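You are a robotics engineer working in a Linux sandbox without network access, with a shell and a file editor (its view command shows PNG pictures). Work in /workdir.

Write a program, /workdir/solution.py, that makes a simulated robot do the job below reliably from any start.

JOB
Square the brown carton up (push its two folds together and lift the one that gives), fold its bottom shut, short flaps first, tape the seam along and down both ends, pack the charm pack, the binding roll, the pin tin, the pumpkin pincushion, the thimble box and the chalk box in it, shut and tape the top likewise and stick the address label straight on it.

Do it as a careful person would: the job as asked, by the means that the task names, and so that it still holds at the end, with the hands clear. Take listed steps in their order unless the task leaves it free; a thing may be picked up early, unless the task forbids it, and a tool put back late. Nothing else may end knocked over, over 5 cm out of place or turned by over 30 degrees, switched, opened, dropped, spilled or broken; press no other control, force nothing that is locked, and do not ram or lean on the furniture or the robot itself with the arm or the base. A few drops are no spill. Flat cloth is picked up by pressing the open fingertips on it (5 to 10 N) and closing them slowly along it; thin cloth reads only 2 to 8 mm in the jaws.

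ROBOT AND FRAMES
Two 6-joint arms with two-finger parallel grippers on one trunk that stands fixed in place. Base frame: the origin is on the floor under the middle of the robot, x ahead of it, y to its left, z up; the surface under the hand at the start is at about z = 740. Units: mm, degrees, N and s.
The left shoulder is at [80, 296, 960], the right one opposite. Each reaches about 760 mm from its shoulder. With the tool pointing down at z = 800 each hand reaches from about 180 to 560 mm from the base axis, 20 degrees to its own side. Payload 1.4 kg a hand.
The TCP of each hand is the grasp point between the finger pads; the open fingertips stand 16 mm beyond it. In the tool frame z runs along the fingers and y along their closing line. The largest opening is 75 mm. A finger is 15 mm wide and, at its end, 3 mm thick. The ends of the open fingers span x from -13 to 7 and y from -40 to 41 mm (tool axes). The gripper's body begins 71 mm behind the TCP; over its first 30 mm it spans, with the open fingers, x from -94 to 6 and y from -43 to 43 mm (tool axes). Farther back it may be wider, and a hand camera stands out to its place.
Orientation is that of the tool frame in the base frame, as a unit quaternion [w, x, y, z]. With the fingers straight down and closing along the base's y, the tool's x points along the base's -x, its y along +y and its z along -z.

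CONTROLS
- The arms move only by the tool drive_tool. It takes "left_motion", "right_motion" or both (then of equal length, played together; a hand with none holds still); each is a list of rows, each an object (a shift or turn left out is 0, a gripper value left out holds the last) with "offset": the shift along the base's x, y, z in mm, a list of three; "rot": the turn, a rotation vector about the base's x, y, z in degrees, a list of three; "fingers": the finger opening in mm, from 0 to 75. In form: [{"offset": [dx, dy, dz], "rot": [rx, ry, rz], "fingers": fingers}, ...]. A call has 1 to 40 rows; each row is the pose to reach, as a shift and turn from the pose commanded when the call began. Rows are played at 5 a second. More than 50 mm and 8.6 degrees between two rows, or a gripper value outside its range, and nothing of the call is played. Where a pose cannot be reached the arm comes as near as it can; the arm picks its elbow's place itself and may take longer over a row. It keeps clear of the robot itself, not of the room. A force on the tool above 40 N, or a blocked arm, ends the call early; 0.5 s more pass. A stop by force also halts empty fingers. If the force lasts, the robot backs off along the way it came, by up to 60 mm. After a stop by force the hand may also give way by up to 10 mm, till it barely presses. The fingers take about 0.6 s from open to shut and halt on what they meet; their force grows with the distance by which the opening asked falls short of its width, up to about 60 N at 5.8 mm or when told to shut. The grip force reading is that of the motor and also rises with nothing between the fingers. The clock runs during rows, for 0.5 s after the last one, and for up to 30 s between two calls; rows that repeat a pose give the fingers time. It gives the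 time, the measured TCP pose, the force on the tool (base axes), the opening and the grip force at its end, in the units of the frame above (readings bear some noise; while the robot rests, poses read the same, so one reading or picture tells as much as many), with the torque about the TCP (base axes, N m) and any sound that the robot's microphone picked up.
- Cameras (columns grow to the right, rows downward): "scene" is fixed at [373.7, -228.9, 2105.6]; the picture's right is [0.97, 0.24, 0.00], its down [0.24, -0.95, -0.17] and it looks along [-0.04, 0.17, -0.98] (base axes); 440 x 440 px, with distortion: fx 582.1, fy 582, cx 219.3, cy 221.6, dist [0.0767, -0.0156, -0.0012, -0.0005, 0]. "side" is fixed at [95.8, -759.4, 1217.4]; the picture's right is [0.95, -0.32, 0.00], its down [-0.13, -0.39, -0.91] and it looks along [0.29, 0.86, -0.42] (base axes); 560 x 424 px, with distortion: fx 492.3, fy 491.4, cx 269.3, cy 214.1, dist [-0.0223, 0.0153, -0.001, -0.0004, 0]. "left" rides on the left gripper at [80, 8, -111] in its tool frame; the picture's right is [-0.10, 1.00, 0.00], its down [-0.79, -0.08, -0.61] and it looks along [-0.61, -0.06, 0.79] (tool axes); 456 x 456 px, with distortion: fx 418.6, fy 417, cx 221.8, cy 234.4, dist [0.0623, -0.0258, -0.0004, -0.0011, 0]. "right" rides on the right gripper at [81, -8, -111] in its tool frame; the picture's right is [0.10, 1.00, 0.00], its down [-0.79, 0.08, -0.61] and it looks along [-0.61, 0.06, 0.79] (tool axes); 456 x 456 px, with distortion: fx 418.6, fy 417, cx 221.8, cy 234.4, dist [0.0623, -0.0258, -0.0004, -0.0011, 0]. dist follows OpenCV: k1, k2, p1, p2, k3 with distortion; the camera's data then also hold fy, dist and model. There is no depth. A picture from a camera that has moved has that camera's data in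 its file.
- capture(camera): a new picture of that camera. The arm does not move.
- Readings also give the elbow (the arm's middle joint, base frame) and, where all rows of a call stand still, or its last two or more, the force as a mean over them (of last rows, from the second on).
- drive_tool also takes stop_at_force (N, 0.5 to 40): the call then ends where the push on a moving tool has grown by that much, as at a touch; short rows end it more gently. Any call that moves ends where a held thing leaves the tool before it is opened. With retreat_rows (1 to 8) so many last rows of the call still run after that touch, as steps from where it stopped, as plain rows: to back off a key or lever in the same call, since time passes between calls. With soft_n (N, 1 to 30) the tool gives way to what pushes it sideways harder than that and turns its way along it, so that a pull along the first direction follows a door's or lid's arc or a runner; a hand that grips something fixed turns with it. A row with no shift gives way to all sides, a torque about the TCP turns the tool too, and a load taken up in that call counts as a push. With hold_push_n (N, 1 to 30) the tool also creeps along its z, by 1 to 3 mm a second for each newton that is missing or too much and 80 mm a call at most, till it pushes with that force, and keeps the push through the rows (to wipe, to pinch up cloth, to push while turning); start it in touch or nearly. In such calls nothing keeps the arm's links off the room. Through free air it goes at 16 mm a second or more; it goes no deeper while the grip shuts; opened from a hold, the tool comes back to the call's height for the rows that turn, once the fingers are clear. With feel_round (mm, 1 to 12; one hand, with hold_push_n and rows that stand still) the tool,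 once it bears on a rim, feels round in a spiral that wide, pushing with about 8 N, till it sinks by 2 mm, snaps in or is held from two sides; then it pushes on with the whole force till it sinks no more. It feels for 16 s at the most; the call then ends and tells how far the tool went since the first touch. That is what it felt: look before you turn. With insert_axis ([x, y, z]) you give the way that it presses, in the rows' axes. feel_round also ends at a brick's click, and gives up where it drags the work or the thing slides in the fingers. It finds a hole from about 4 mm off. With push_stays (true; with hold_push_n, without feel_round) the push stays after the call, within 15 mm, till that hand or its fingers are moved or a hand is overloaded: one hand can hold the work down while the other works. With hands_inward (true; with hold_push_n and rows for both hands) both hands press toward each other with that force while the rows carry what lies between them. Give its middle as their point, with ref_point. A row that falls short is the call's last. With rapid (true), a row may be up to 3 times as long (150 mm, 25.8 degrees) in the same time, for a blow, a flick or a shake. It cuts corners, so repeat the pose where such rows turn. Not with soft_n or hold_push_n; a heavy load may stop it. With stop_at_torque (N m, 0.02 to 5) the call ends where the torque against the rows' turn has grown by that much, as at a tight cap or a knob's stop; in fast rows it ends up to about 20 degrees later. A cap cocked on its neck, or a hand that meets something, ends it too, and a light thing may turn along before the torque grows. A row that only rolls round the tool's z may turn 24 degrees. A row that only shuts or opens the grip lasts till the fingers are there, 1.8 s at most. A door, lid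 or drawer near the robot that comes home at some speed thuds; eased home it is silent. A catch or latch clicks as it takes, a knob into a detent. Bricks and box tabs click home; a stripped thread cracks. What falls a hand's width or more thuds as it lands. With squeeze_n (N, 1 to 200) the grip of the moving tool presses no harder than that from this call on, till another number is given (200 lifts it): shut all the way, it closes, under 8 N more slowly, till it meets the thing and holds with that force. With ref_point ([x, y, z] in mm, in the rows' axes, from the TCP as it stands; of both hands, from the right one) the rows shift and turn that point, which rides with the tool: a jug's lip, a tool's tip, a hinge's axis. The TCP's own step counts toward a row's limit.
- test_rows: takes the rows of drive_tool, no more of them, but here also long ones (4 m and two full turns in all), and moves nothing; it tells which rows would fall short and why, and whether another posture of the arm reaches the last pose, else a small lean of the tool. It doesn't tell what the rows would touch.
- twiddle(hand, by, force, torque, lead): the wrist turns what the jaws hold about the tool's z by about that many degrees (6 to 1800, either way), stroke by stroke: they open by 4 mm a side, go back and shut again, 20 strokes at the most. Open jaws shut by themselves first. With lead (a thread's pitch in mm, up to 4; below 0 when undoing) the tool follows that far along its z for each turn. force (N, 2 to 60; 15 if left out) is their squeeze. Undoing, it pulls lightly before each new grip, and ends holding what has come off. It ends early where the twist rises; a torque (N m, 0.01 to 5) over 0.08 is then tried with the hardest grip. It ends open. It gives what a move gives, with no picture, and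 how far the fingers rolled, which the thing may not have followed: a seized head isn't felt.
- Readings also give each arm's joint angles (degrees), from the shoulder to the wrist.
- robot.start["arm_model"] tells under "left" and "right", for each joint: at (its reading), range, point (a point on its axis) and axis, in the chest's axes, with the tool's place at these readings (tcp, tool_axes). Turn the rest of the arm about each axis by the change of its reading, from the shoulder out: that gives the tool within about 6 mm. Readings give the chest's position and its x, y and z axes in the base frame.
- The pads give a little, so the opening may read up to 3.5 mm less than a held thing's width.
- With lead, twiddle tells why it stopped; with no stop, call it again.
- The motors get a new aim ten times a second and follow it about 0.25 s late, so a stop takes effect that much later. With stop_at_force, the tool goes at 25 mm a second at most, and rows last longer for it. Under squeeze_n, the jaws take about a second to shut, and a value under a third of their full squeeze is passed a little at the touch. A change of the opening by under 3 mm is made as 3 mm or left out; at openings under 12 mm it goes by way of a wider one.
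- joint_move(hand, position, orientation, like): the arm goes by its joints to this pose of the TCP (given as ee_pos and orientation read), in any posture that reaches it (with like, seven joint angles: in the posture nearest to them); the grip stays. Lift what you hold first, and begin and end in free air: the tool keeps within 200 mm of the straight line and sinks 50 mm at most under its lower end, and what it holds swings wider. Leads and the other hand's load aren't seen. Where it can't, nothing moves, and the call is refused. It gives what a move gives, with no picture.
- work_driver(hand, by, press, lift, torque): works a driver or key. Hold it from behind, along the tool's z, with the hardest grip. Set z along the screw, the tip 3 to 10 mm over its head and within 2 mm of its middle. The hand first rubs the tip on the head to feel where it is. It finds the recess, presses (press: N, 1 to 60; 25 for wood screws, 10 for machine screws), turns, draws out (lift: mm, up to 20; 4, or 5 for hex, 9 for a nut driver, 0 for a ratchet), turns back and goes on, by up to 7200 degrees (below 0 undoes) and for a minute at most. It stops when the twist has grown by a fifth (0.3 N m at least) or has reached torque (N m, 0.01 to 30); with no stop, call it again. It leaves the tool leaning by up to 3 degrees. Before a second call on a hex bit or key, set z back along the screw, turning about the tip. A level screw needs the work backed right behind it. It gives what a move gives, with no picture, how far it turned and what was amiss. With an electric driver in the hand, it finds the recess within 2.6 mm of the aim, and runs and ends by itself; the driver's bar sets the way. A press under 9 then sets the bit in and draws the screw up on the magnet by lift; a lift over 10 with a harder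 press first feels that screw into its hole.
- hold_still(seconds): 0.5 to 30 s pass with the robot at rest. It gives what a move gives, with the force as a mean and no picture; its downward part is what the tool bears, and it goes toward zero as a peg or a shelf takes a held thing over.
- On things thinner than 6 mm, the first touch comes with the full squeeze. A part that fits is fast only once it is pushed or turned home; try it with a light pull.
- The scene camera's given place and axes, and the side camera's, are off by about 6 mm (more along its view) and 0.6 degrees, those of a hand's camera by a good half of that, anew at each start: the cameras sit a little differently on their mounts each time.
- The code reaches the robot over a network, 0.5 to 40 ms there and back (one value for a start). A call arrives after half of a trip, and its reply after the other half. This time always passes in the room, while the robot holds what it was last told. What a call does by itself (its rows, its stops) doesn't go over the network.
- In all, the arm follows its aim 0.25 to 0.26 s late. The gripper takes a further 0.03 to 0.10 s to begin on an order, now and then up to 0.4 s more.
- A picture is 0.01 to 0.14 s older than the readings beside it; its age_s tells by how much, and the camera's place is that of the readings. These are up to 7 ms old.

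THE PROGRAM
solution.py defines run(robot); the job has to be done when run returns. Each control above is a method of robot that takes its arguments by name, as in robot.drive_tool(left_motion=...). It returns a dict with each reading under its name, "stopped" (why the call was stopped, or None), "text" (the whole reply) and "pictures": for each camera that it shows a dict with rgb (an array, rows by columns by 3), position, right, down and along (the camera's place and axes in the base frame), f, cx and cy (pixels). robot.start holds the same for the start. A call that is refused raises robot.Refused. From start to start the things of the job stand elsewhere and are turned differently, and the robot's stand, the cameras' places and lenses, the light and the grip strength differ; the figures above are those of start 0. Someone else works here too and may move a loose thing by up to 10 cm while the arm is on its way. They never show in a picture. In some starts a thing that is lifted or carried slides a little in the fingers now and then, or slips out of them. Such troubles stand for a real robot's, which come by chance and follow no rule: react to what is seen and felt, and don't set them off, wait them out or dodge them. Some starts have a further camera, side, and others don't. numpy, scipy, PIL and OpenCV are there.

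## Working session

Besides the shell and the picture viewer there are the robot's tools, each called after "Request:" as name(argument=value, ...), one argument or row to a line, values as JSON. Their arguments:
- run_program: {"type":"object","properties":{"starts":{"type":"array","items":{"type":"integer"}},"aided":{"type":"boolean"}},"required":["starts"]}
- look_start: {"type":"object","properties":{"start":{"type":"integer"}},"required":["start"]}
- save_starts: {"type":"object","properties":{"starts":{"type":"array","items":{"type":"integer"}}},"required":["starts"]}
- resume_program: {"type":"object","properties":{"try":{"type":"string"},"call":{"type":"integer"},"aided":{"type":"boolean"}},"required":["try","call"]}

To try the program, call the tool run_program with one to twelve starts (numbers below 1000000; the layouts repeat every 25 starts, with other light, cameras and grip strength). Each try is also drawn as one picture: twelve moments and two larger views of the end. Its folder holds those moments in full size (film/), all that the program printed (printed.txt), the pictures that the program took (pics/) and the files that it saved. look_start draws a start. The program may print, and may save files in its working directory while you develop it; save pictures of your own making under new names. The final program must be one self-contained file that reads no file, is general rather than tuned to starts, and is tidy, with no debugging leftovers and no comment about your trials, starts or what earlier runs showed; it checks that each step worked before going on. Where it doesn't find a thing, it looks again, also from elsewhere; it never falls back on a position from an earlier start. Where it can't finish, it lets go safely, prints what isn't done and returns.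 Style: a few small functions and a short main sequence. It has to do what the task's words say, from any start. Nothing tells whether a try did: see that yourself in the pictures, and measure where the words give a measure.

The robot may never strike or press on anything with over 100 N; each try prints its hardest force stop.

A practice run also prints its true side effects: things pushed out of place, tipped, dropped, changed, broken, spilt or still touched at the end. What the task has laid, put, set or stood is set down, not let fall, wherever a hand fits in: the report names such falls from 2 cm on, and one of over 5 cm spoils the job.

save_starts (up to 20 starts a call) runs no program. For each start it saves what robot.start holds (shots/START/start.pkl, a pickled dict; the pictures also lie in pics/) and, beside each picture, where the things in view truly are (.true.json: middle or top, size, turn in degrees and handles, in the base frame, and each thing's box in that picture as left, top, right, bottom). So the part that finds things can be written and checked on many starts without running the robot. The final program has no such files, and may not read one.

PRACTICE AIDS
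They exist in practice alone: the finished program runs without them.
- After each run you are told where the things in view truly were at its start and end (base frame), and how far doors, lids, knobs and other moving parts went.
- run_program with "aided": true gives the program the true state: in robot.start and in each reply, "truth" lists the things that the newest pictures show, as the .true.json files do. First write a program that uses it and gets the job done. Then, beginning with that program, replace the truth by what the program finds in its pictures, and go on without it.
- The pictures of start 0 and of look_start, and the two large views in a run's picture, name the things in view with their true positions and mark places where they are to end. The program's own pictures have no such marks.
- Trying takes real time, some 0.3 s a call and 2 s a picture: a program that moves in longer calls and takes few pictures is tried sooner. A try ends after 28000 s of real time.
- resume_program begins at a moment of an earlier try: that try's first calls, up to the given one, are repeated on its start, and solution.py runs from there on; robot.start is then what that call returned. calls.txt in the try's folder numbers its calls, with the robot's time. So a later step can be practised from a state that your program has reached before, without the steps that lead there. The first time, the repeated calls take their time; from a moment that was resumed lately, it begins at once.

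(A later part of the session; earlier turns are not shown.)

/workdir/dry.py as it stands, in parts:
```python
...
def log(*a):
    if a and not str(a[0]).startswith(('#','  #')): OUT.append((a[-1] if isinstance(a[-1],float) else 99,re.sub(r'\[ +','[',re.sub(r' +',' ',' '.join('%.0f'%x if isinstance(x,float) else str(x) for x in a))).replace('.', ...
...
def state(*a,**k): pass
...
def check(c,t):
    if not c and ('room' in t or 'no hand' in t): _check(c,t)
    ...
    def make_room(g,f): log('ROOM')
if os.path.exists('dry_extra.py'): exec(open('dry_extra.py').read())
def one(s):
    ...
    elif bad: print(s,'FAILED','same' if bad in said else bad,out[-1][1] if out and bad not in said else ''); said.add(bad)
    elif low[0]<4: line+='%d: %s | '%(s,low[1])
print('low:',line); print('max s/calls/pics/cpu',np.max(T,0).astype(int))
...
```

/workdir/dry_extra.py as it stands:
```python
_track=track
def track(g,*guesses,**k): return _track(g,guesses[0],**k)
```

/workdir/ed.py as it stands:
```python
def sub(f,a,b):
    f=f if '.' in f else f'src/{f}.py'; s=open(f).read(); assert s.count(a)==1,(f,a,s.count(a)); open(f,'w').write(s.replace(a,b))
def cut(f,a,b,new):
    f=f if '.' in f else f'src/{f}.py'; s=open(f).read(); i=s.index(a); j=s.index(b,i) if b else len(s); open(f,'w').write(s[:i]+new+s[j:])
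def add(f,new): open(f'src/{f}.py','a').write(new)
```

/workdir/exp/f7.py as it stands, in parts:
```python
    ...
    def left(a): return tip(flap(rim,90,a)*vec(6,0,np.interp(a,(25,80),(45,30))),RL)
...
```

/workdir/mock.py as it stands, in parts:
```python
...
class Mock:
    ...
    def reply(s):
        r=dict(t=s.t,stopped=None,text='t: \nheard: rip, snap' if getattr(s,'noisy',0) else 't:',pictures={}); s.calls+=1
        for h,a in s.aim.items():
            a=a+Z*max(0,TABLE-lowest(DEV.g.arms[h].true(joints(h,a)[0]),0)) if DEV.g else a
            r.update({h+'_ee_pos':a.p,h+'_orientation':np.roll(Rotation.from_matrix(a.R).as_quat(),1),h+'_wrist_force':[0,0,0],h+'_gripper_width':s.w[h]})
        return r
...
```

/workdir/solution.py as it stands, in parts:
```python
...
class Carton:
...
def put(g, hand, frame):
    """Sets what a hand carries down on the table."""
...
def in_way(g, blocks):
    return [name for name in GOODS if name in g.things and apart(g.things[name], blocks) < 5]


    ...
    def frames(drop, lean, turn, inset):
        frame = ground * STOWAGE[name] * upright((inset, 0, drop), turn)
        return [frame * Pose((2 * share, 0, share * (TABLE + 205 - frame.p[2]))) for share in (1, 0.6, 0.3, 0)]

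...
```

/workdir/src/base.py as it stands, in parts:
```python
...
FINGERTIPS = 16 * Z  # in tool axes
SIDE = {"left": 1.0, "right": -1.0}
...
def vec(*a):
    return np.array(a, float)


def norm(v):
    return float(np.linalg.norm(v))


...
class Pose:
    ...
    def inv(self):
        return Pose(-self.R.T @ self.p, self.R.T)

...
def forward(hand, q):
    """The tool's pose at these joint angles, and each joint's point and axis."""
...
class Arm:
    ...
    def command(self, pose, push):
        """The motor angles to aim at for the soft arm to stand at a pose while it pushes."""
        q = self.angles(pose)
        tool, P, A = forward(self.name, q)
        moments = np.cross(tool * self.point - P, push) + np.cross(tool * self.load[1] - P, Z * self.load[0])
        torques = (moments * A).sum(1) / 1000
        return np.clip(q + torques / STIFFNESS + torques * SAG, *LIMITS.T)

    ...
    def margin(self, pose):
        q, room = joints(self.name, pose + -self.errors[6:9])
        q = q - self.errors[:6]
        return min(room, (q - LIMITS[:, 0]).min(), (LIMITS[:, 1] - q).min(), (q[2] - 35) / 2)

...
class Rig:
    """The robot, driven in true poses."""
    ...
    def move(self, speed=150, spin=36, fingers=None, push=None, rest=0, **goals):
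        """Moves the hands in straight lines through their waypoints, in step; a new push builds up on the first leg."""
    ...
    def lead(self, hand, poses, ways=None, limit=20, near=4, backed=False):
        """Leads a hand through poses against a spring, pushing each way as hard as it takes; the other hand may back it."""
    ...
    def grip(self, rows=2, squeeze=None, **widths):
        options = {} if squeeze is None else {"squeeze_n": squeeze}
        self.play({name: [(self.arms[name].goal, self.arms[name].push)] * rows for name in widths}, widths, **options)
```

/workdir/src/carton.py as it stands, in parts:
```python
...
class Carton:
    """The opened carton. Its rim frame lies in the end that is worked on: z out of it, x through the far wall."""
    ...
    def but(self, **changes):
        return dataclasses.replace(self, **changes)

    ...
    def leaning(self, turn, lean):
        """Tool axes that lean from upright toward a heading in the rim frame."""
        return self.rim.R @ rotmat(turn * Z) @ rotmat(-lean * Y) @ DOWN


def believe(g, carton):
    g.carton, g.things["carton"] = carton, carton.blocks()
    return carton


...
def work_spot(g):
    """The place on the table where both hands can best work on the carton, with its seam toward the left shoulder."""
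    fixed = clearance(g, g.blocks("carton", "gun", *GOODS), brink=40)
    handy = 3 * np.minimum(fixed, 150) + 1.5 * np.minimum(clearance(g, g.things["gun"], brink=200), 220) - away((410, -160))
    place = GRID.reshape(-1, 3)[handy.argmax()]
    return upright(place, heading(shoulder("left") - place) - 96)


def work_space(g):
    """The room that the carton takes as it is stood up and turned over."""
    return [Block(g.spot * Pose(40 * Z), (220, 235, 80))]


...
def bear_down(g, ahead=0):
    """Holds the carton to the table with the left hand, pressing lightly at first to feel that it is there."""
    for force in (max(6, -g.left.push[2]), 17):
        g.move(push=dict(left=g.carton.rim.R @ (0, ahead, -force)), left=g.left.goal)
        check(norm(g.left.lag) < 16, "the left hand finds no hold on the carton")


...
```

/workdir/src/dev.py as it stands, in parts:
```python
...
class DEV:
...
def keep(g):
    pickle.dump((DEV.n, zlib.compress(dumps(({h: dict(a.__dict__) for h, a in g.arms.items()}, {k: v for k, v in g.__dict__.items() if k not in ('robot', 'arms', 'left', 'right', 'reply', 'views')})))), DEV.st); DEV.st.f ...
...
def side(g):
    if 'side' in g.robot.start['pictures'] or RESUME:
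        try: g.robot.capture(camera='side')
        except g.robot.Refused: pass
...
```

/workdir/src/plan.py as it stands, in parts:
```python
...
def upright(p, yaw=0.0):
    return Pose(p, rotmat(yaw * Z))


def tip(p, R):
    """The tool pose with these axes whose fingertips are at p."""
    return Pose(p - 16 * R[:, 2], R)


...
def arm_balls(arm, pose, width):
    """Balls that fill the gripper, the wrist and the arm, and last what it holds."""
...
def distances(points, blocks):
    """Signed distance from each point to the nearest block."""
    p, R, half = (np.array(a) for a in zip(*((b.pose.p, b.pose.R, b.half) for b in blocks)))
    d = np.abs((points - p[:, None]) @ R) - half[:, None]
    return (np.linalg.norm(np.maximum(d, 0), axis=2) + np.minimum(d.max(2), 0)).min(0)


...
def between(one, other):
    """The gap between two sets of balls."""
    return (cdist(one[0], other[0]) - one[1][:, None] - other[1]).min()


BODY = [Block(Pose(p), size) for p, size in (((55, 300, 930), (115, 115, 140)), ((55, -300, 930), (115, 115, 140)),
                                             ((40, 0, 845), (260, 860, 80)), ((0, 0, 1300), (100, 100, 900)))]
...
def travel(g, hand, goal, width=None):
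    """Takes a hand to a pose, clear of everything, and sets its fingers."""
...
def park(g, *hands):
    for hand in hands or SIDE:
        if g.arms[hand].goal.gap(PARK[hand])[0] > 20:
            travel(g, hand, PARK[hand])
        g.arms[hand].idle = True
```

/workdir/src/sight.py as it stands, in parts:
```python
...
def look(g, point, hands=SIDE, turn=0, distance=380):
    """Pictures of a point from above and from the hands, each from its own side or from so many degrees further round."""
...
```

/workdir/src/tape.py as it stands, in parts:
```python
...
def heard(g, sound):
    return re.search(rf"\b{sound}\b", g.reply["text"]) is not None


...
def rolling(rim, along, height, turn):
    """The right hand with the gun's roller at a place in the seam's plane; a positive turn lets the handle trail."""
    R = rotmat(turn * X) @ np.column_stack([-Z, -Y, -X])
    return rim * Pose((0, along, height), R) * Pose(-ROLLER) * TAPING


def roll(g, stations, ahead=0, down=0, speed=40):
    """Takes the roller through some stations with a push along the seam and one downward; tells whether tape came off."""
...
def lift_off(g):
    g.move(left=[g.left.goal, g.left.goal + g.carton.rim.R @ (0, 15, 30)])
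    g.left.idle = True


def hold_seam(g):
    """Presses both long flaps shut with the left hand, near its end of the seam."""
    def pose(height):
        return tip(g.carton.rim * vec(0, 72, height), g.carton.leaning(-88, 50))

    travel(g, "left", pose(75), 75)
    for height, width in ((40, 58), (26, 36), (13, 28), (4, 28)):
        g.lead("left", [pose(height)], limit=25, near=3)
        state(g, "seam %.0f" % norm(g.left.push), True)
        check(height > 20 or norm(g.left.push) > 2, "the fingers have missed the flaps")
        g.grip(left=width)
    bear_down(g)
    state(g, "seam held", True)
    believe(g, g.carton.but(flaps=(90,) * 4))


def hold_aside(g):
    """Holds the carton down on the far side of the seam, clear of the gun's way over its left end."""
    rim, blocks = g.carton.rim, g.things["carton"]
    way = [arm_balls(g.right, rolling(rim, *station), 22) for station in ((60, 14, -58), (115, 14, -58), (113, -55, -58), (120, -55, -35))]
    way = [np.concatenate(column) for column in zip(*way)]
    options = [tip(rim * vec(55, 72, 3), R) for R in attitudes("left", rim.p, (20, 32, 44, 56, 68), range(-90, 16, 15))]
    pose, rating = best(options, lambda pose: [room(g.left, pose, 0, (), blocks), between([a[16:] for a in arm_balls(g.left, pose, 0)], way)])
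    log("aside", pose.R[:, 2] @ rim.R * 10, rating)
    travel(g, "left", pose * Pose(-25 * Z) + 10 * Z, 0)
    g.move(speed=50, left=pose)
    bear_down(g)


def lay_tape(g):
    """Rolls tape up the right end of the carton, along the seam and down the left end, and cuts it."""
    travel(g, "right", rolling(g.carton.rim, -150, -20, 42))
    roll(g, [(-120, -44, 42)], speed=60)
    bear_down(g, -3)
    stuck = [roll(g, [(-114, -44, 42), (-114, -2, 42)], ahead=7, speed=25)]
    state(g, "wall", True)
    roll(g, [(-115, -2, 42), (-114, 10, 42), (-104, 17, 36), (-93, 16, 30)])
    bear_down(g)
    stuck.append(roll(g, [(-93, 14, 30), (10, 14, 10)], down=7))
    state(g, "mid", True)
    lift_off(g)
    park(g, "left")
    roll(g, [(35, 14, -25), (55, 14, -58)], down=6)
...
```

View /workdir/v/a.png

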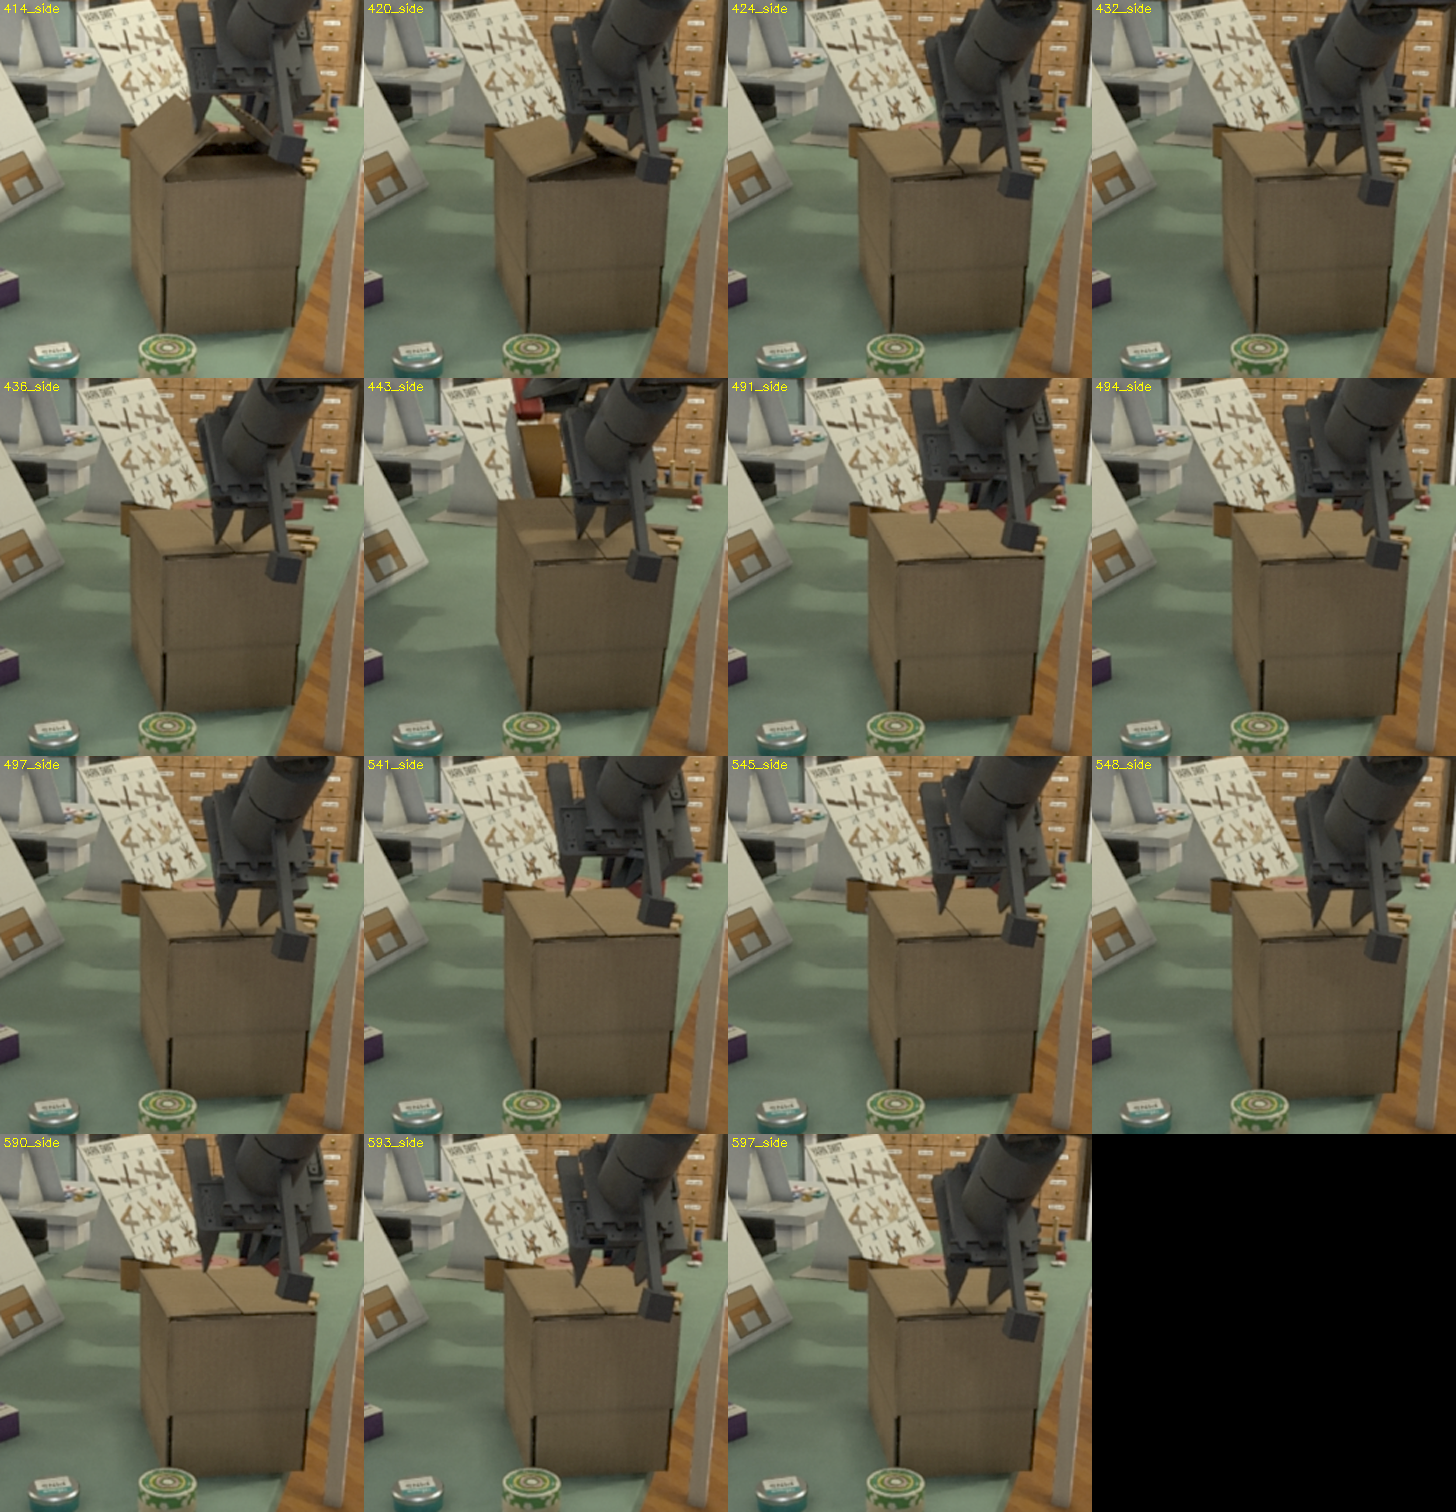

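```bash
cd /workdir && cat st; ./st 074_2 383 396; cat exp/t10.py | head -70
```

```text
#!/usr/bin/env python3
# st RUN from to [step]: working points, lags, pushes and forces in the rim frame
exec(open('/workdir/off.py').read())
a=sys.argv
for n in range(int(a[2]),int(a[3])+1,int((a+[1])[4])):
    g=rig_of(a[1],n); r=g.carton.rim
    print(n,' | '.join(re.sub(r'\[ ','[',re.sub(' +',' ','%s e%s P%s F%s w%d'%(*[np.round(v).astype(int) for v in(r.inv()*(m.pose*m.point),-m.lag@r.R,m.push@r.R,m.force@r.R)],m.width))) for m in g.arms.values() if not m.idle))
383 [-2 69 10] e[-2 -3 6] P[0 0 -17] F[0 1 16] w26 | [30 -385 -76] e[1 -2 -3] P[0 0 0] F[1 -1 -5] w21
384 [-2 69 10] e[-2 -3 6] P[0 0 -17] F[1 0 17] w26 | [0 -154 -21] e[0 -4 -1] P[0 0 0] F[1 0 -5] w21
385 [-2 69 10] e[-2 -3 6] P[0 0 -17] F[0 0 18] w26 | [-1 -123 -46] e[-1 -3 -2] P[0 0 0] F[1 -2 -4] w21
386 [-2 63 13] e[-2 -9 9] P[0 -3 -17] F[-1 1 15] w26 | [-1 -123 -46] e[-1 -3 -2] P[0 0 0] F[1 -2 -5] w21
387 [-2 63 13] e[-2 -9 9] P[0 -3 -17] F[0 0 16] w26 | [-1 -123 -46] e[-1 -3 -2] P[0 0 0] F[0 -1 -4] w21
388 [-1 61 16] e[-1 -11 12] P[0 -3 -17] F[-1 1 17] w26 | [-6 -99 2] e[-6 15 4] P[0 7 0] F[0 -6 -5] w21
389 [-1 61 16] e[-1 -11 12] P[0 -3 -17] F[-1 1 17] w26 | [-6 -99 2] e[-6 15 4] P[0 7 0] F[0 -6 -5] w21
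390 [-2 64 13] e[-2 -8 9] P[0 -3 -17] F[0 1 16] w26 | [1 -97 17] e[1 -4 1] P[0 0 0] F[1 -2 -5] w21
391 [-2 69 11] e[-2 -3 7] P[0 0 -17] F[0 -2 17] w26 | [1 -96 17] e[1 -3 1] P[0 0 0] F[0 -3 -4] w21
392 [-2 69 10] e[-2 -3 6] P[0 0 -17] F[-1 0 18] w26 | [1 -96 17] e[1 -3 1] P[0 0 0] F[0 -1 -4] w21
393 [-3 70 15] e[-3 -2 11] P[0 0 -17] F[0 4 18] w26 | [-4 -92 -9] e[-4 -102 -23] P[0 0 -7] F[1 -9 -2] w21
394 [-3 73 12] e[0 2 -3] P[0 0 0] F[0 1 -1] w26 | [-3 -97 -6] e[1 -5 3] P[0 0 0] F[1 -1 -2] w21
395 [-3 73 12] e[0 2 -3] P[0 0 0] F[0 0 0] w26 | [-2 -96 -6] e[2 -4 3] P[0 0 0] F[1 0 -4] w21
396 [-4 73 12] e[-1 3 -2] P[0 0 0] F[0 1 -1] w46 | [-3 -96 -6] e[2 -4 3] P[0 0 0] F[0 0 -4] w21
def run(robot):
    g = dev0(robot); rim=g.rim; T=rim.R[:,1]; r=g.right
    def st(tag,pic=0):
        (snap(g,'side',tag=tag) if pic else 0); log(tag,rim.inv()*(r.pose*r.point),np.round(r.force@rim.R))
    B=[(u,-17,0,18) for u in(-140,-110)]+[(34+38*cos(a),10+38*sin(a),0,30) for a in range(0,360,60)]+[(100,-30,0,30),(135,-42,0,28)]
    r.held=np.array([[*(REV.inv()*vec(*b[:3])),b[3]] for b in B])
    g.move(right=[gun_at(rim,-120,-42,0)],speed=60)
    g.move(right=gun_at(rim,-113,-42,0),push=dict(right=4.5*T),rest=2); st('start')
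    g.move(right=gun_at(rim,-113,0,0),push=dict(right=4.5*T),speed=30); st('up')
    g.move(right=[gun_at(rim,-108,12,0),gun_at(rim,-92,14,0)],speed=40); st('corner')
    g.move(right=gun_at(rim,-92,14,0),push=dict(right=-6*Z),speed=40)
    g.move(right=gun_at(rim,-10,14,0),push=dict(right=-6*Z),speed=40); st('mid',1)
    g.move(left=g.left.goal); g.move(left=[g.left.goal+30*Z]); st('free',1)
    P=[gun_at(rim,*a) for a in((10,14,0),(90,14,-30),(113,-20,-55),(113,-50,-55),(116,-60,-35))]
    O=[arm_balls(r,p,22) for p in P]; O=(np.vstack([o[0] for o in O]),np.concatenate([o[1] for o in O]))
    bl=carton_blocks(rim,90,90); g.things={'carton':bl}
    o,v=best([tip(rim*vec(56,s,3),R) for s in(40,70) for R in attitudes('left',rim.p,tilts=(22,34,46,58,68),turns=range(-90,31,15),rolls=range(-100,101,25))],lambda p:[room(g.left,p,0,[],bl,O)])
    log(v,rim.inv()*(o*vec(0,0,16)),o.R[:,2]@rim.R,o.R[:,0]@rim.R)
    travel(g,'left',o+25*Z,0); g.move(left=o,speed=40); g.move(left=o,push=dict(left=-16*Z)); st('held',1)
    g.move(right=gun_at(rim,92,14,-30),push=dict(right=-6*Z),speed=40,spin=20); st('end',1)
    g.move(right=gun_at(rim,92,14,-30))
    g.move(right=[gun_at(rim,110,14,-40),gun_at(rim,118,4,-55),gun_at(rim,115,-9,-55)],speed=40,spin=20); st('corner',1)
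    g.move(right=gun_at(rim,115,-9,-55),left=o,push=dict(right=-5.5*T,left=-16*Z+3*T),rest=2); st('wall',1)
    g.move(right=gun_at(rim,115,-50,-55),push=dict(right=-5.5*T),speed=30); st('down',1)
    for th in(-45,-35,-25,-15):
        g.move(right=gun_at(rim,115,-55,th),push=dict(right=-5.5*T),speed=40); ok='snap' in g.reply['text']; st('cut%d'%th)
        if ok: break
    g.move(right=gun_at(rim,115,-55,th),left=o,push=dict(left=-10*Z))
    g.move(right=[gun_at(rim,135,-50,th),gun_at(rim,135,50,th)],speed=60); st('off',1)
    g.move(right=[gun_at(rim,-220,50,0)],speed=100); g.move(left=o); g.move(left=o+40*Z); snap(g,'side')
    travel(g,'left',looking('left',rim*vec(0,100,-20),-T-.8*Z+.4*X,260,-Z)); snap(g,'left')
    keep(g)
```

```bash
cd /workdir && python3 - <<'E'
from ed import *
cut('tape','def hold_seam','def hold_aside','''def hold_seam(g):
    """Presses both long flaps shut with the left hand, a fingertip on each."""
    def pose(height):
        return tip(g.carton.rim * vec(0, 25, height), g.carton.leaning(-88, 50))

    ajar = min(g.carton.flaps[::2]) < 70
    travel(g, "left", pose(75), 75)
    for height, width in ((40, 58), (26, 36), (13, 28), (5, 28)):
        g.lead("left", [pose(height)], limit=15, near=5)
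        state(g, "seam %.0f" % norm(g.left.push))
        check(height > 20 or not ajar or norm(g.left.push) > 2, "the fingers have missed the flaps")
        g.grip(left=width)
    bear_down(g)
    state(g, "seam held", True)
    believe(g, g.carton.but(flaps=(90,) * 4))


''')
cut('tape','    stuck = [roll(g, [(-114, -44, 42)','    hold_aside(g)','''    stuck = [roll(g, [(-114, -44, 42), (-114, -4, 42)], ahead=6.5, speed=25)]
    state(g, "wall", True)
    roll(g, [(-115, -2, 42), (-114, 10, 35), (-104, 17, 20), (-88, 16, 5)])
    bear_down(g)
    stuck.append(roll(g, [(-89, 13, 5), (-50, 13, 5)], down=7, speed=30))
    state(g, "mid", True)
    lift_off(g)
    park(g, "left")
    roll(g, [(10, 13, -10), (55, 14, -58)], down=7, speed=30)
''')
s=open('dry_extra.py').read()
if '_play' not in s: open('dry_extra.py','a').write('''
_play=Rig.play
def play(g,tracks,*a,**k):
    import inspect
    who='>'.join([f.function for f in inspect.stack(0) if f.function not in('play','move','grip','lead','steps','roll','bear_down')][:1])
    if who not in('travel','layout','survey'):
        n=len(next(iter(tracks.values()))); worst={}
        for i in sorted({*range(0,n,3),n-1}):
            P={h:(tracks[h][i] if h in tracks else (m.goal,m.push)) for h,m in g.arms.items()}
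            C={h:forward(h,g.arms[h].command(*P[h]))[0] for h in SIDE}
            B={h:[x[:len(x)-len(g.arms[h].held)] for x in arm_balls(g.arms[h],C[h],g.arms[h].width)] for h in SIDE}
            for key,v in [('arms',between(*B.values()))]+[(h[0]+'J',g.arms[h].margin(P[h][0])) for h in tracks]+[(h[0]+'body',(distances(B[h][0][:56],BODY)-B[h][1][:56]).min()) for h in tracks]:
                worst[key]=min(worst.get(key,99),v)
        for key,v in worst.items():
            if v<2: log('TIGHT',who,key,float(v))
    return _play(g,tracks,*a,**k)
Rig.play=play
''')
sub('dry.py',"elif low[0]<4: line+='%d: %s | '%(s,low[1])","elif low[0]<1: line+='%d: %s | '%(s,low[1])")
E
cat > /tmp/c.py <<'E'
E
cat >> dry_extra.py <<'E'
def standing(g,s,foot=0,flaps=(0,0,0,0),jog=0):
    g.homes=dict(g.frames); g.spot=work_spot(g); r=np.random.default_rng(s)
    for n in in_way(g,work_space(g)): del g.things[n]
    c=Carton(g.spot,foot=foot,flaps=flaps); believe(g,c.but(rim=g.spot*upright((*r.uniform(-jog,jog,2),c.height),r.uniform(-jog,jog)/4)))
E
python3 dry.py 'standing(g,s,0,(44,85,44,85)); tape(g); standing(g,s,90,(44,85,44,85)); tape(g)' 0 1 2 3 4 13; exp/go 'g.homes=dict(g.frames); steps(g,8,10,False)' @073_2:330
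```

```text
low: 0: TIGHT lay_tape rbody -42 | 1: TIGHT lay_tape rbody -4 | 13: TIGHT lay_tape rbody -22 | 
max s/calls/pics/cpu [307 127  16   4]
runs/073_start2
```

Request:
resume_program(
  try="073_start2",
  call=330,
  aided=true,
)

```text
start 2: the program ran to its end; ended at 828 s after 55 calls; force stops 0; side effects: order carton back bottom is still touched; order carton front bottom is still touched; order gun is still touched; picture: runs/075_start2/film.png
truly, at the start (base frame, mm): brown carton middle [498.0, -199.0, 742.0], turned -112.0 degrees; charm pack middle [481.0, -40.0, 752.0], turned -3.0 degrees; brown carton inside top [457.0, -182.0, 813.0], turned -112.0 degrees; binding roll middle [403.0, 49.0, 759.0], turned 14.0 degrees; pin tin middle [510.0, 64.0, 750.0], turned 35.0 degrees; pumpkin pincushion middle [529.0, 160.0, 756.0], turned -86.0 degrees; thimble box middle [636.0, -56.0, 756.0], turned -116.0 degrees; chalk box middle [632.0, 58.0, 750.0], turned -110.0 degrees; address label middle [722.0, 67.0, 815.0], turned -95.0 degrees; brown carton front bottom flap middle [418.0, -166.0, 742.0], turned to 0.0 degrees (shut 90.0, open 0.0); brown carton left bottom flap middle [433.0, -140.0, 748.0], turned to 0.0 degrees (shut 90.0, open 0.0); brown carton back bottom flap middle [366.0, -296.0, 751.0], turned to 0.0 degrees (shut 90.0, open 0.0); brown carton right bottom flap middle [358.0, -326.0, 744.0], turned to -0.0 degrees (shut 90.0, open 0.0); brown carton left wall middle [510.0, -171.0, 748.0], turned to 2.0 degrees (shut 90.0, open 0.0); brown carton back wall middle [446.0, -328.0, 751.0], turned to 178.0 degrees (shut 90.0, open 0.0); brown carton left top flap middle [586.0, -202.0, 748.0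], turned to 0.0 degrees (shut 90.0, open 0.0)
truly, at the end (base frame, mm): brown carton middle [352.0, -177.0, 861.0], turned -59.0 degrees; charm pack middle [420.0, 167.0, 752.0], turned -2.0 degrees; brown carton inside top [413.0, -140.0, 906.0], turned -59.0 degrees; binding roll middle [403.0, 49.0, 759.0], turned 14.0 degrees; pin tin middle [510.0, 64.0, 750.0], turned 35.0 degrees; pumpkin pincushion middle [529.0, 160.0, 756.0], turned -86.0 degrees; thimble box middle [639.0, -55.0, 756.0], turned -114.0 degrees; chalk box middle [632.0, 58.0, 750.0], turned -110.0 degrees; address label middle [722.0, 67.0, 815.0], turned -95.0 degrees; brown carton front bottom flap middle [383.0, -158.0, 912.0], turned to 90.3 degrees (shut 90.0, open 0.0); brown carton back bottom flap middle [445.0, -121.0, 912.0], turned to 90.3 degrees (shut 90.0, open 0.0); brown carton left bottom flap middle [379.0, -83.0, 908.0], turned to 90.0 degrees (shut 90.0, open 0.0); brown carton right bottom flap middle [448.0, -197.0, 908.0], turned to 90.0 degrees (shut 90.0, open 0.0); red tape gun middle [519.0, -333.0, 982.0], turned 128.0 degrees; brown carton back wall middle [475.0, -103.0, 861.0], turned to 90.2 degrees (shut 90.0, open 0.0); brown carton left wall middle [361.0, -53.0, 861.0], turned to 89.8 degrees (shut 90.0, open 0.0)
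truly, parts that move: brown carton front bottom flap turns from 90 (shut) to 0 (open) degrees: 0 at the start, 0 to 90.3 on the way, 90.3 at the end; brown carton left bottom flap turns from 90 (shut) to 0 (open) degrees: 0 at the start, 0 to 90 on the way, 90 at the end; brown carton back bottom flap turns from 90 (shut) to 0 (open) degrees: 0 at the start, 0 to 90.3 on the way, 90.3 at the end; brown carton right bottom flap turns from 90 (shut) to 0 (open) degrees: -0 at the start, -0 to 90 on the way, 90 at the end; brown carton left wall turns from 90 (shut) to 0 (open) degrees: 2 at the start, 2 to 89.8 on the way, 89.8 at the end; brown carton back wall turns from 90 (shut) to 0 (open) degrees: 178 at the start, 90.2 to 178 on the way, 90.2 at the end; brown carton left top flap turns from 90 (shut) to 0 (open) degrees: 0 at the start, 0 to 0 on the way, 0 at the end; brown carton right wall turns from 90 (shut) to 0 (open) degrees: 89.6 at the start, 89.6 to 89.6 on the way, 89.6 at the end
```

```bash
cd /workdir; ./lg 'seam'; ./st 075_2 378 385; ./crop '*side' 170 60 260 270 1.4 4 0
```

```text
== runs/075_start2/
#360 seam 2 
#365 seam 7 
#368 seam 8 
#375 seam 14 
#379 seam held carton[360 -191 861] y-60 t90 BB=90 BW=90 FB=90 LB=90 RB=90
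roll (-120, -44, 42) [-1 -123 -47] [-2 2 -4]
 #384 drive_tool None ['heard: rip, rip']
roll (-114, -4, 42) [-27 -58 24] [-0 -0 -2]
FAILED the roller has left its way
END 385
378 [-4 23 11] e[-4 -2 6] P[0 0 -17] F[0 0 17] w26
379 [-4 23 11] e[-4 -2 6] P[0 0 -17] F[0 0 17] w26 | [30 -386 -77] e[1 -2 -4] P[0 0 0] F[0 0 -4] w21
380 [-4 23 11] e[-4 -2 6] P[0 0 -17] F[-1 -1 17] w26 | [-1 -153 -22] e[-1 -4 -2] P[0 0 0] F[0 1 -5] w21
381 [-4 23 11] e[-4 -2 6] P[0 0 -17] F[0 -1 18] w26 | [-1 -123 -47] e[-1 -3 -3] P[0 0 0] F[-2 2 -4] w21
382 [-3 15 13] e[-3 -10 8] P[0 -3 -17] F[0 -2 16] w26 | [-1 -122 -46] e[-1 -2 -2] P[0 0 0] F[2 -1 -4] w21
383 [-2 15 13] e[-2 -10 8] P[0 -3 -17] F[0 0 16] w26 | [-1 -122 -46] e[-1 -2 -2] P[0 0 0] F[0 -1 -5] w21
384 [-2 15 13] e[-2 -10 8] P[0 -3 -17] F[1 0 15] w26 | [-27 -58 24] e[-27 56 28] P[0 6 0] F[0 0 -2] w21
385 [-2 15 13] e[-2 -10 8] P[0 -3 -17] F[1 0 15] w26 | [-27 -58 24] e[-27 56 28] P[0 6 0] F[0 0 -2] w21
```

```bash
cd /workdir && ls runs | tr '\n' ' ' | cut -c1-900; echo; cat runs/044_start0/log.txt | cut -c1-110 | head -90
```

```text
003_start0 004_start0 004_start13 005_start0 006_start0 007_start0 008_start0 009_start0 010_start0 011_start0 012_start0 013_start0 014_start0 015_start0 016_start0 017_start0 018_start0 019_start0 020_start0 021_start0 022_start0 023_start0 024_start0 025_start0 026_start0 027_start0 028_start0 029_start0 030_start0 031_start0 032_start0 033_start0 034_start0 035_start0 036_start0 037_start0 038_start0 039_start0 040_start0 041_start0 042_start0 043_start0 044_start0 045_start0 046_start0 047_start0 048_start0 049_start0 050_start0 051_start0 052_start0 053_start0 054_start0 055_start0 056_start0 057_start0 057_start1 057_start15 057_start22 057_start3 057_start7 058_start0 058_start1 058_start11 058_start14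 058_start15 058_start16 058_start17 058_start18 058_start2 058_start22 058_start5 058_start8 059_start1 059_start18 060_start0 060_start2 061_start0 061_start2 062_start2 063_start

th0 f0.7 [   2.3 -114.2  -39.2] [-1. -2. -4.] 343.1
th0 f1.5 [   3.2 -113.6  -38.7] [ 1. -2. -4.] 344.6
  #178 drive_tool None ['heard: rip']
th0 f3.0 [   3.  -112.5  -38.6] [-1. -3. -4.] 346.1
#180 off l [329 0 928] e[1 -1 3] F[0 -2 16] w28 | r [420 -237 1096] e[1 -1 1] F[0 0 -5] w22 carton[ 291 -106  
off [   2.2 -136.3   -8.9] [ 0.  0. -5.] 348.2
z-32 [   2.1 -110.8  -30.4] [-3. -1. -6.] 351.7
z-24 [   0.5 -110.3  -23.9] [ 0. -4. -5.] 352.8
z-16 [   0.4 -109.8  -16.9] [-0. -2. -5.] 353.9
z-8 [   0.4 -110.1   -7.6] [ 0. -2. -6.] 355.1
z0 [   0.1 -110.1   -0.3] [ 2. -4. -4.] 356.2
#188 corner l [329 0 928] e[1 -1 3] F[1 -1 15] w28 | r [405 -197 1124] e[1 0 5] F[0 0 -5] w22 carton[ 291 -105
corner [  4.7 -92.6  18.9] [-1. -0. -5.] 358.5
s-85 f1 [  5.1 -85.8  18.5] [ 1. -1. -3.] 359.9
s-70 f1 [  4.5 -71.2  18.5] [-0. -0. -3.] 361.2
#192 s-55 f1 l [329 0 928] e[1 -1 3] F[0 0 15] w28 | r [392 -163 1123] e[1 -1 4] F[0 0 -2] w22 
s-55 f1 [  4.1 -55.9  18.6] [-0.  0. -2.] 362.5
s-45 f2 [  5.  -45.5  18. ] [-1. -1. -1.] 363.8
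#195 s-35 f2 l [329 0 928] e[1 -1 3] F[0 0 15] w28 | r [384 -145 1123] e[1 -2 4] F[-1 0 -3] w22 
s-35 f2 [  3.8 -36.9  17.9] [-1. -0. -3.] 365.1
s-25 f3 [  3.6 -27.   17.3] [1. 1. 0.] 366.6
  #197 drive_tool None ['heard: snap']
#198 s-15 f3 l [329 0 928] e[1 -1 3] F[0 0 15] w28 | r [377 -127 1122] e[1 -2 3] F[0 -1 -2] w22 
s-15 f3 [  2.5 -17.7  17.1] [-1. -1. -2.] 367.9
  #199 drive_tool None ['heard: rip']
s-5 f4 [ 2.6 -8.3 16.9] [-0. -1.  0.] 369.3
s5 f4 [ 4.   0.4 17. ] [ 1. -1. -1.] 370.6
  #201 drive_tool None ['heard: rip']
s15 f5 [ 2.4  9.  16.5] [-0. -1.  0.] 371.9
  #202 drive_tool None ['heard: rip']
#203 s25 f5 l [329 0 928] e[1 -1 3] F[0 0 16] w28 | r [363 -90 1122] e[1 -3 3] F[-1 -2 0] w22 
s25 f5 [ 2.4 20.9 16.5] [-2. -2. -0.] 373.2
#208 turned l [230 478 988] e[0 -2 -2] F[1 -1 -2] w28 | r [301 75 1071] e[1 1 7] F[0 -2 1] w22 carton[ 294 -10
turned [ 4.9 28.5 18.4] [-1. -1.  1.] 385.8
s35 [ 2.7 32.3 18.5] [-2. -1.  1.] 387.1
  #210 drive_tool None ['heard: rip']
s45 [ 0.5 41.6 18.3] [-1. -2.  1.] 388.4
s55 [-0.6 50.3 18.4] [-1. -2.  0.] 389.8
  #212 drive_tool None ['heard: rip']
#213 s65 l [230 478 988] e[0 -2 -2] F[0 0 -1] w28 | r [287 107 1067] e[1 -4 4] F[-1 -2 -1] w22 
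s65 [-0.3 60.3 18.2] [-1. -1. -1.] 391.1
  #214 drive_tool None ['heard: rip']
s75 [ 0.2 69.4 18.3] [-1. -2.  0.] 392.4
s85 [-0.7 80.2 18. ] [-3. -3.  1.] 393.7
  #216 drive_tool None ['heard: rip']
#217 s95 l [230 478 988] e[0 -2 -2] F[0 0 -1] w28 | r [277 134 1067] e[2 -5 3] F[0 -2 1] w22 
s95 [-0.4 88.9 18.3] [-1. -2.  1.] 395.0
#220 up l [230 478 988] e[0 -2 -2] F[0 0 0] w28 | r [271 152 1101] e[2 -1 1] F[0 0 -5] w22 
up [  1.7 108.   51.7] [-0. -0. -5.] 397.5
```

```bash
cd /workdir && for r in 043 045 056; do echo == $r; grep -v '^#' runs/${r}_start0/log.txt | sed "s/drive_tool None//; s/ \+/ /g; s/\. / /g; s/'heard: //; s/#[0-9]* //" | cut -c1-70 | tr '\n' ';' | cut -c1-1900; echo; done; sed -n 1,22p exp/t9.py | cut -c1-200
```

```text
== 043
th0 f1.5 roller [ 2.7 -113.7 -52.6] [-0 1.5 0 ] [-0.7 -2.6 -3.7];th0 f3.0 roller [ 2.1 -112.5 -52.2] [-0 3 0.] [ 0.4 -2.5 -4.9];th0 f4.5 roller [ 2.4 -110.9 -51.8] [-0 4.5 0 ] [ 0.2 -4.7 -4.3];th0 f6.0 roller [ 3.7 -107.1 -49.7] [-0 6 0.] [ 0.8 -5.4 -3.1];th25 f1.5 roller [ 2.6 -113.7 -51.6] [-0 1.5 0 ] [-0.3 -2 -4.1];th25 f3.0 roller [ 1.6 -112.5 -51 ] [-0 3 0.] [ 0.5 -3.3 -4.7];th25 f4.5 roller [ 1.9 -110.7 -49.3] [-0 4.5 0 ] [-0.5 -4.9 -2.9];th25 f6.0 roller [ 0.5 -108.2 -49.2] [-0 6 0.] [ 0.3 -6.1 -3.5];th45 f1.5 roller [ -1 -114 -53.1] [-0 1.5 0 ] [-0.1 -1.9 -4.6];th45 f3.0 roller [ -0.2 -113.1 -52.2] [-0 3 0.] [ 0.4 -3.2 -3.5];th45 f4.5 roller [ -0.8 -112.2 -51.7] [-0 4.5 0 ] [-0.4 -4.6 -4.3];th45 f6.0 roller [ -3.5 -107.8 -50.9] [-0 6 0.] [-0.1 -6.6 -3.6];stuck roller [ -3.5 -107.8 -50.9] [-0 6 0.] [-0.1 -6.6 -3.6]; [rip'];z-20 roller [ -2.9 -106 -15.5] [-0 4 1.] [-0.8 -3.3 -4.9]; [rip'];z10 roller [-15.1 -86.6 22.1] [-0 4 1.] [-0.4 -0.2 -4.4];corner roller [-10.2 -79.4 24.1] [-0 2 0.] [ 0.1 -1.3 -4.4]; [rip']; [rip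, rip, rip'];mid roller [ 0.1 27.5 14.9] [-0 2 -8.] [ 0.3 -1 3.4];free roller [-0.1 27.8 15 ] [-0 2 -8.] [ 0.2 -1.6 2.9]; [rip'];end roller [ 23.1 158.1 9 ] [-0 2 -8.] [-1.1 1.3 2.1];edge roller [ 6.3 127.9 3 ] [-0 2 -2.] [ 1.7 2 -3.8];corner roller [ 0.4 122.8 -7 ] [ 0 0 -2.] [ 0.7 1 -3.5];down roller [ -0.8 116.6 -61.8] [ 0 0 -2.] [-2.3 -3.2 -3.2];cut-45 roller [ -3.3 119.8 -68.5] [ 0 0 -2.] [-0.4 -0 -4.3]; [snap'];cut-35 roller [ -0.8 120 -66.1] [ 0 0 -2.] [ 0.9 1 -5.1];off roller [ -0.2 151.2 47.9] [0 0 0.] [ 1.6 2.9 -4.6];

== 045
left 25.907137229587903 [-0.2 -0.8 -0.5] [-1 0 0.3];right 22.11649121876161 [ 0.5 0.7 -0.5] [-0.9 0.5 -0.1];

== 056
 [rip'];start [ 3.1 -107.7 -37 ] [-0 -4 -4.];up [ -1.5 -103.8 -0.5] [ 0 -2 -5.];corner [ 4.6 -95.1 18.5] [-0 -0 -4.]; [snap, rip']; [rip, rip'];mid [ 2.4 -14.4 16.3] [-1 -2 2.];free [ 2.3 -14 16.4] [-1 -1 2.];6.4962187090659995 [56 70 3.] [-0.4 -0.8 -0.5] [-0.5 0.7 -0.6];held [ 2.5 -13.6 16.3] [-1 -1 2.]; [rip, rip, rip, rip'];end [ 2 85.8 18 ] [-0 -2 3.]; ['right hand out of reach, approached as far as the arm can: row 7 (r;corner [ -0.1 111.6 8 ] [ 1 1 -1.];wall [ -1.5 103.7 14.7] [-0 5 1.];down [ 6.1 105.3 12.6] [-1 9 9.];cut-45 [ 12.5 105.1 12.6] [-1 11 10.]; [rip, snap'];cut-35 [ 10.2 110.8 -21.2] [1 8 5.]; ['right hand out of reach, approached as far as the arm can: row 9 (r;off [-10.1 125.2 -15.6] [-1 -2 -4.]; [rip, snap'];

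def run(robot):
    g = dev0(robot); rim=g.rim; T=rim.R[:,1]; r=g.right
    def st(tag,pic=0):
        t=g.reply['t']; (snap(g,'side',tag=tag) if pic else 0); log(tag,rim.inv()*(r.pose*r.point),np.round(r.force@rim.R),t)
    def rip(): return 'rip' in g.reply['text'].replace('grip','')
    for th in(0,25,45):
        g.move(right=[gun_at(rim,-120,-42,th)],speed=60)
        for f in(.7,1.5,3,4.5):
            g.move(right=gun_at(rim,-113,-42,th),push=dict(right=f*T),rest=2); ok=rip(); st('th%d f%.1f'%(th,f))
            if ok: break
        if ok: break
    g.move(right=[gun_at(rim,-135,-42,th),gun_at(rim,-135,-10,0)],speed=60); st('off',1)
    g.move(right=[gun_at(rim,-135,-40,th),gun_at(rim,-115,-40,th)],speed=60)
    for z in(-32,-24,-16,-8,0):
        g.move(right=gun_at(rim,-113,z,th),push=dict(right=max(f,2)*T),speed=40); st('z%d'%z)
    g.move(right=[gun_at(rim,-108,12,th),gun_at(rim,-92,14,th),gun_at(rim,-92,14,0)],speed=40); st('corner',1)
    for s,f in((-85,1),(-70,1),(-55,1),(-45,2),(-35,2),(-25,3),(-15,3),(-5,4),(5,4),(15,5),(25,5)):
        g.move(right=gun_at(rim,s,14,0),push=dict(right=-f*Z),speed=40); st('s%d f%d'%(s,f),s in(-55,-35,-15,25))
    g.move(left=g.left.goal); g.move(left=[g.left.goal+30*Z])
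    g.things={}; travel(g,'left',Pose((230,480,990),DOWN))
    g.move(right=gun_at(rim,25,14,-55),push=dict(right=-4*Z),speed=40,spin=20); st('turned',1)
    for s in(35,45,55,65,75,85,95):
```

```bash
cd /workdir && cat > exp/w1.py <<'E'

def run(robot):
    g = Rig(robot); rim=g.carton.rim; r=g.right; out=[]
    def go(st,ahead=0,down=0,speed=40):
        g.move(speed=speed, spin=25, push=dict(right=rim.R @ (0, ahead, -down)), right=[rolling(rim, *s) for s in st])
        p=rim.inv()*(r.pose*r.point); out.append('%d,%d%s'%(p[1],p[2],'R'*len(re.findall(r'\brip\b',g.reply['text']))+'S'*heard(g,'snap'))); return p
    def say(t): log('OUT',t,' '.join(out),'x%d'%(rim.inv()*(r.pose*r.point))[0],np.round(r.force@rim.R)); out.clear()
    try:
        go([(-118,-58,42)])
        for z in range(-58,0,3):
            if go([(-114,z,42)],6)[2]>-11: break
        say('wall'); go([(-115,z,42),(-114,10,35),(-104,17,20),(-90,16,5)]); bear_down(g)
        for y in range(-92,-45,3): go([(y,13,5)],down=7)
        say('top'); lift_off(g); park(g,'left')
        go([(10,13,-10),(55,14,-58)],down=7,speed=25); say('mid'); hold_aside(g); state(g,'aside',True)
        for y in range(58,100,3):
            if go([(y,14,-58)],down=7)[1]>91: break
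        say('end'); go([(y,14,-58),(110,18,-58),(121,4,-58),(118,-10,-58)]); bear_down(g,3)
        for z in range(-10,-56,-3): go([(115,z,-58)],-6)
        say('down'); state(g,'down',True)
        for turn in (-45,-35,-25,-15):
            go([(115,-55,turn)],-5.5)
            if heard(g,'snap'): break
        go([(116,-55,turn),(145,-45,turn),(145,50,-50)],speed=60); say('cut'); lift_off(g)
        r.point=FINGERTIPS; park(g,'left'); side(g); put(g,'right',g.frames['gun'])
        look(g,rim*vec(0,80,-10),['left'],0,290); look(g,rim*vec(0,-80,-10),['right'],70,290)
    except Failed as e: say('x'); log('FAILED', e); side(g)
    log('END', DEV.n); keep(g)
E
./mk exp/w1.py @075_2:383
```

```text
runs/075_start2
```

Request:
resume_program(
  try="075_start2",
  call=383,
  aided=true,
)

```text
start 2: the program ran to its end; ended at 940 s after 70 calls; force stops 0; side effects: order carton back bottom is still touched; picture: runs/076_start2/film.png
truly, at the start (base frame, mm): brown carton middle [498.0, -199.0, 742.0], turned -112.0 degrees; charm pack middle [481.0, -40.0, 752.0], turned -3.0 degrees; brown carton inside top [457.0, -182.0, 813.0], turned -112.0 degrees; binding roll middle [403.0, 49.0, 759.0], turned 14.0 degrees; pin tin middle [510.0, 64.0, 750.0], turned 35.0 degrees; pumpkin pincushion middle [529.0, 160.0, 756.0], turned -86.0 degrees; thimble box middle [636.0, -56.0, 756.0], turned -116.0 degrees; chalk box middle [632.0, 58.0, 750.0], turned -110.0 degrees; address label middle [722.0, 67.0, 815.0], turned -95.0 degrees; brown carton front bottom flap middle [418.0, -166.0, 742.0], turned to 0.0 degrees (shut 90.0, open 0.0); brown carton left bottom flap middle [433.0, -140.0, 748.0], turned to 0.0 degrees (shut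 90.0, open 0.0); brown carton back bottom flap middle [366.0, -296.0, 751.0], turned to 0.0 degrees (shut 90.0, open 0.0); brown carton right bottom flap middle [358.0, -326.0, 744.0], turned to -0.0 degrees (shut 90.0, open 0.0); brown carton left wall middle [510.0, -171.0, 748.0], turned to 2.0 degrees (shut 90.0, open 0.0); brown carton back wall middle [446.0, -328.0, 751.0], turned to 178.0 degrees (shut 90.0, open 0.0); brown carton left top flap middle [586.0, -202.0, 748.0], turned to 0.0 degrees (shut 90.0, open 0.0)
truly, at the end (base frame, mm): brown carton middle [441.0, -196.0, 861.0], turned -28.0 degrees; charm pack middle [420.0, 167.0, 752.0], turned -2.0 degrees; brown carton inside top [475.0, -133.0, 906.0], turned -28.0 degrees; binding roll middle [398.0, 58.0, 759.0], turned 18.0 degrees; pin tin middle [535.0, 91.0, 750.0], turned 16.0 degrees; pumpkin pincushion middle [529.0, 160.0, 756.0], turned -86.0 degrees; thimble box middle [644.0, -51.0, 756.0], turned -121.0 degrees; chalk box middle [632.0, 58.0, 750.0], turned -110.0 degrees; address label middle [722.0, 67.0, 815.0], turned -95.0 degrees; brown carton left bottom flap middle [417.0, -101.0, 908.0], turned to 90.0 degrees (shut 90.0, open 0.0); brown carton back bottom flap middle [493.0, -101.0, 912.0], turned to 90.3 degrees (shut 90.0, open 0.0); brown carton left wall middle [386.0, -84.0, 861.0], turned to 89.7 degrees (shut 90.0, open 0.0); brown carton back wall middle [510.0, -70.0, 861.0], turned to 90.3 degrees (shut 90.0, open 0.0); brown carton front bottom flap middle [454.0, -171.0, 934.0], turned to 51.7 degrees (shut 90.0, open 0.0); brown carton right bottom flap middle [533.0, -164.0, 908.0], turned to 90.0 degrees (shut 90.0, open 0.0); brown carton left top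 flap middle [386.0, -85.0, 779.0], turned to 1.2 degrees (shut 90.0, open 0.0)
truly, parts that move: brown carton front bottom flap turns from 90 (shut) to 0 (open) degrees: 0 at the start, 0 to 90.3 on the way, 51.7 at the end; brown carton left bottom flap turns from 90 (shut) to 0 (open) degrees: 0 at the start, 0 to 90 on the way, 90 at the end; brown carton back bottom flap turns from 90 (shut) to 0 (open) degrees: 0 at the start, 0 to 90.3 on the way, 90.3 at the end; brown carton right bottom flap turns from 90 (shut) to 0 (open) degrees: -0 at the start, -0 to 90 on the way, 90 at the end; brown carton left wall turns from 90 (shut) to 0 (open) degrees: 2 at the start, 2 to 89.9 on the way, 89.7 at the end; brown carton back wall turns from 90 (shut) to 0 (open) degrees: 178 at the start, 90.1 to 178 on the way, 90.3 at the end; brown carton left top flap turns from 90 (shut) to 0 (open) degrees: 0 at the start, 0 to 1.2 on the way, 1.2 at the end; brown carton right wall turns from 90 (shut) to 0 (open) degrees: 89.6 at the start, 89.6 to 89.9 on the way, 89.9 at the end
```

```bash
cd /workdir; ./lg | grep -v heard; ls runs/076_start2/pics | tail -8
```

```text
== runs/076_start2/
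OUT wall -116,-52 -50,-29 -49,-26 -48,-24 -47,-20 -47,-16 -48,-13 -47,-11 -47,-6 x-47 [-1 -0 -0]
OUT top -102,36 -85,-14 -84,-18 -81,-18 -79,-17 -75,-17 -72,-18 -70,-19 -67,-19 -64,-18 -60,-20 -57,-19 -54,-19 -51,-19 -49,-20 -46,-19 -42,-20 x-28 [1 -1 1]
OUT mid 72,-19 x-12 [-3 -2 -0]
aside [-5 -6.6 -5.6] 20.5
#421 aside carton[441 -196 861] y-28 t90 BB=90 BW=90 FB=51 LB=90 LW=89 RB=90
OUT end 76,-19 79,-20 81,-19 85,-18 88,-18 93,-19 x-10 [-3 -3 0]
OUT down 118,-4 68,11 66,10 66,7 66,4 66,0 66,-2 65,-5 65,-8 66,-11 66,-15 66,-17 66,-20 65,-22 65,-27 64,-29 65,-32 x-50 [0 -0 1]
#447 down 
 #452 drive_tool None ['right hand out of reach, approached as far as the arm can: row 13 (row 13: the arm would meet the other arm; short by 13.0 mm and 5.0 degrees)']
OUT x 60,-38 53,-41 54,-43 55,-44 x-3 [-1 -1 -1]
FAILED an arm was stopped
END 453
479_side.json
479_side.png
506_side.json
506_side.png
512_side.json
512_side.png
```

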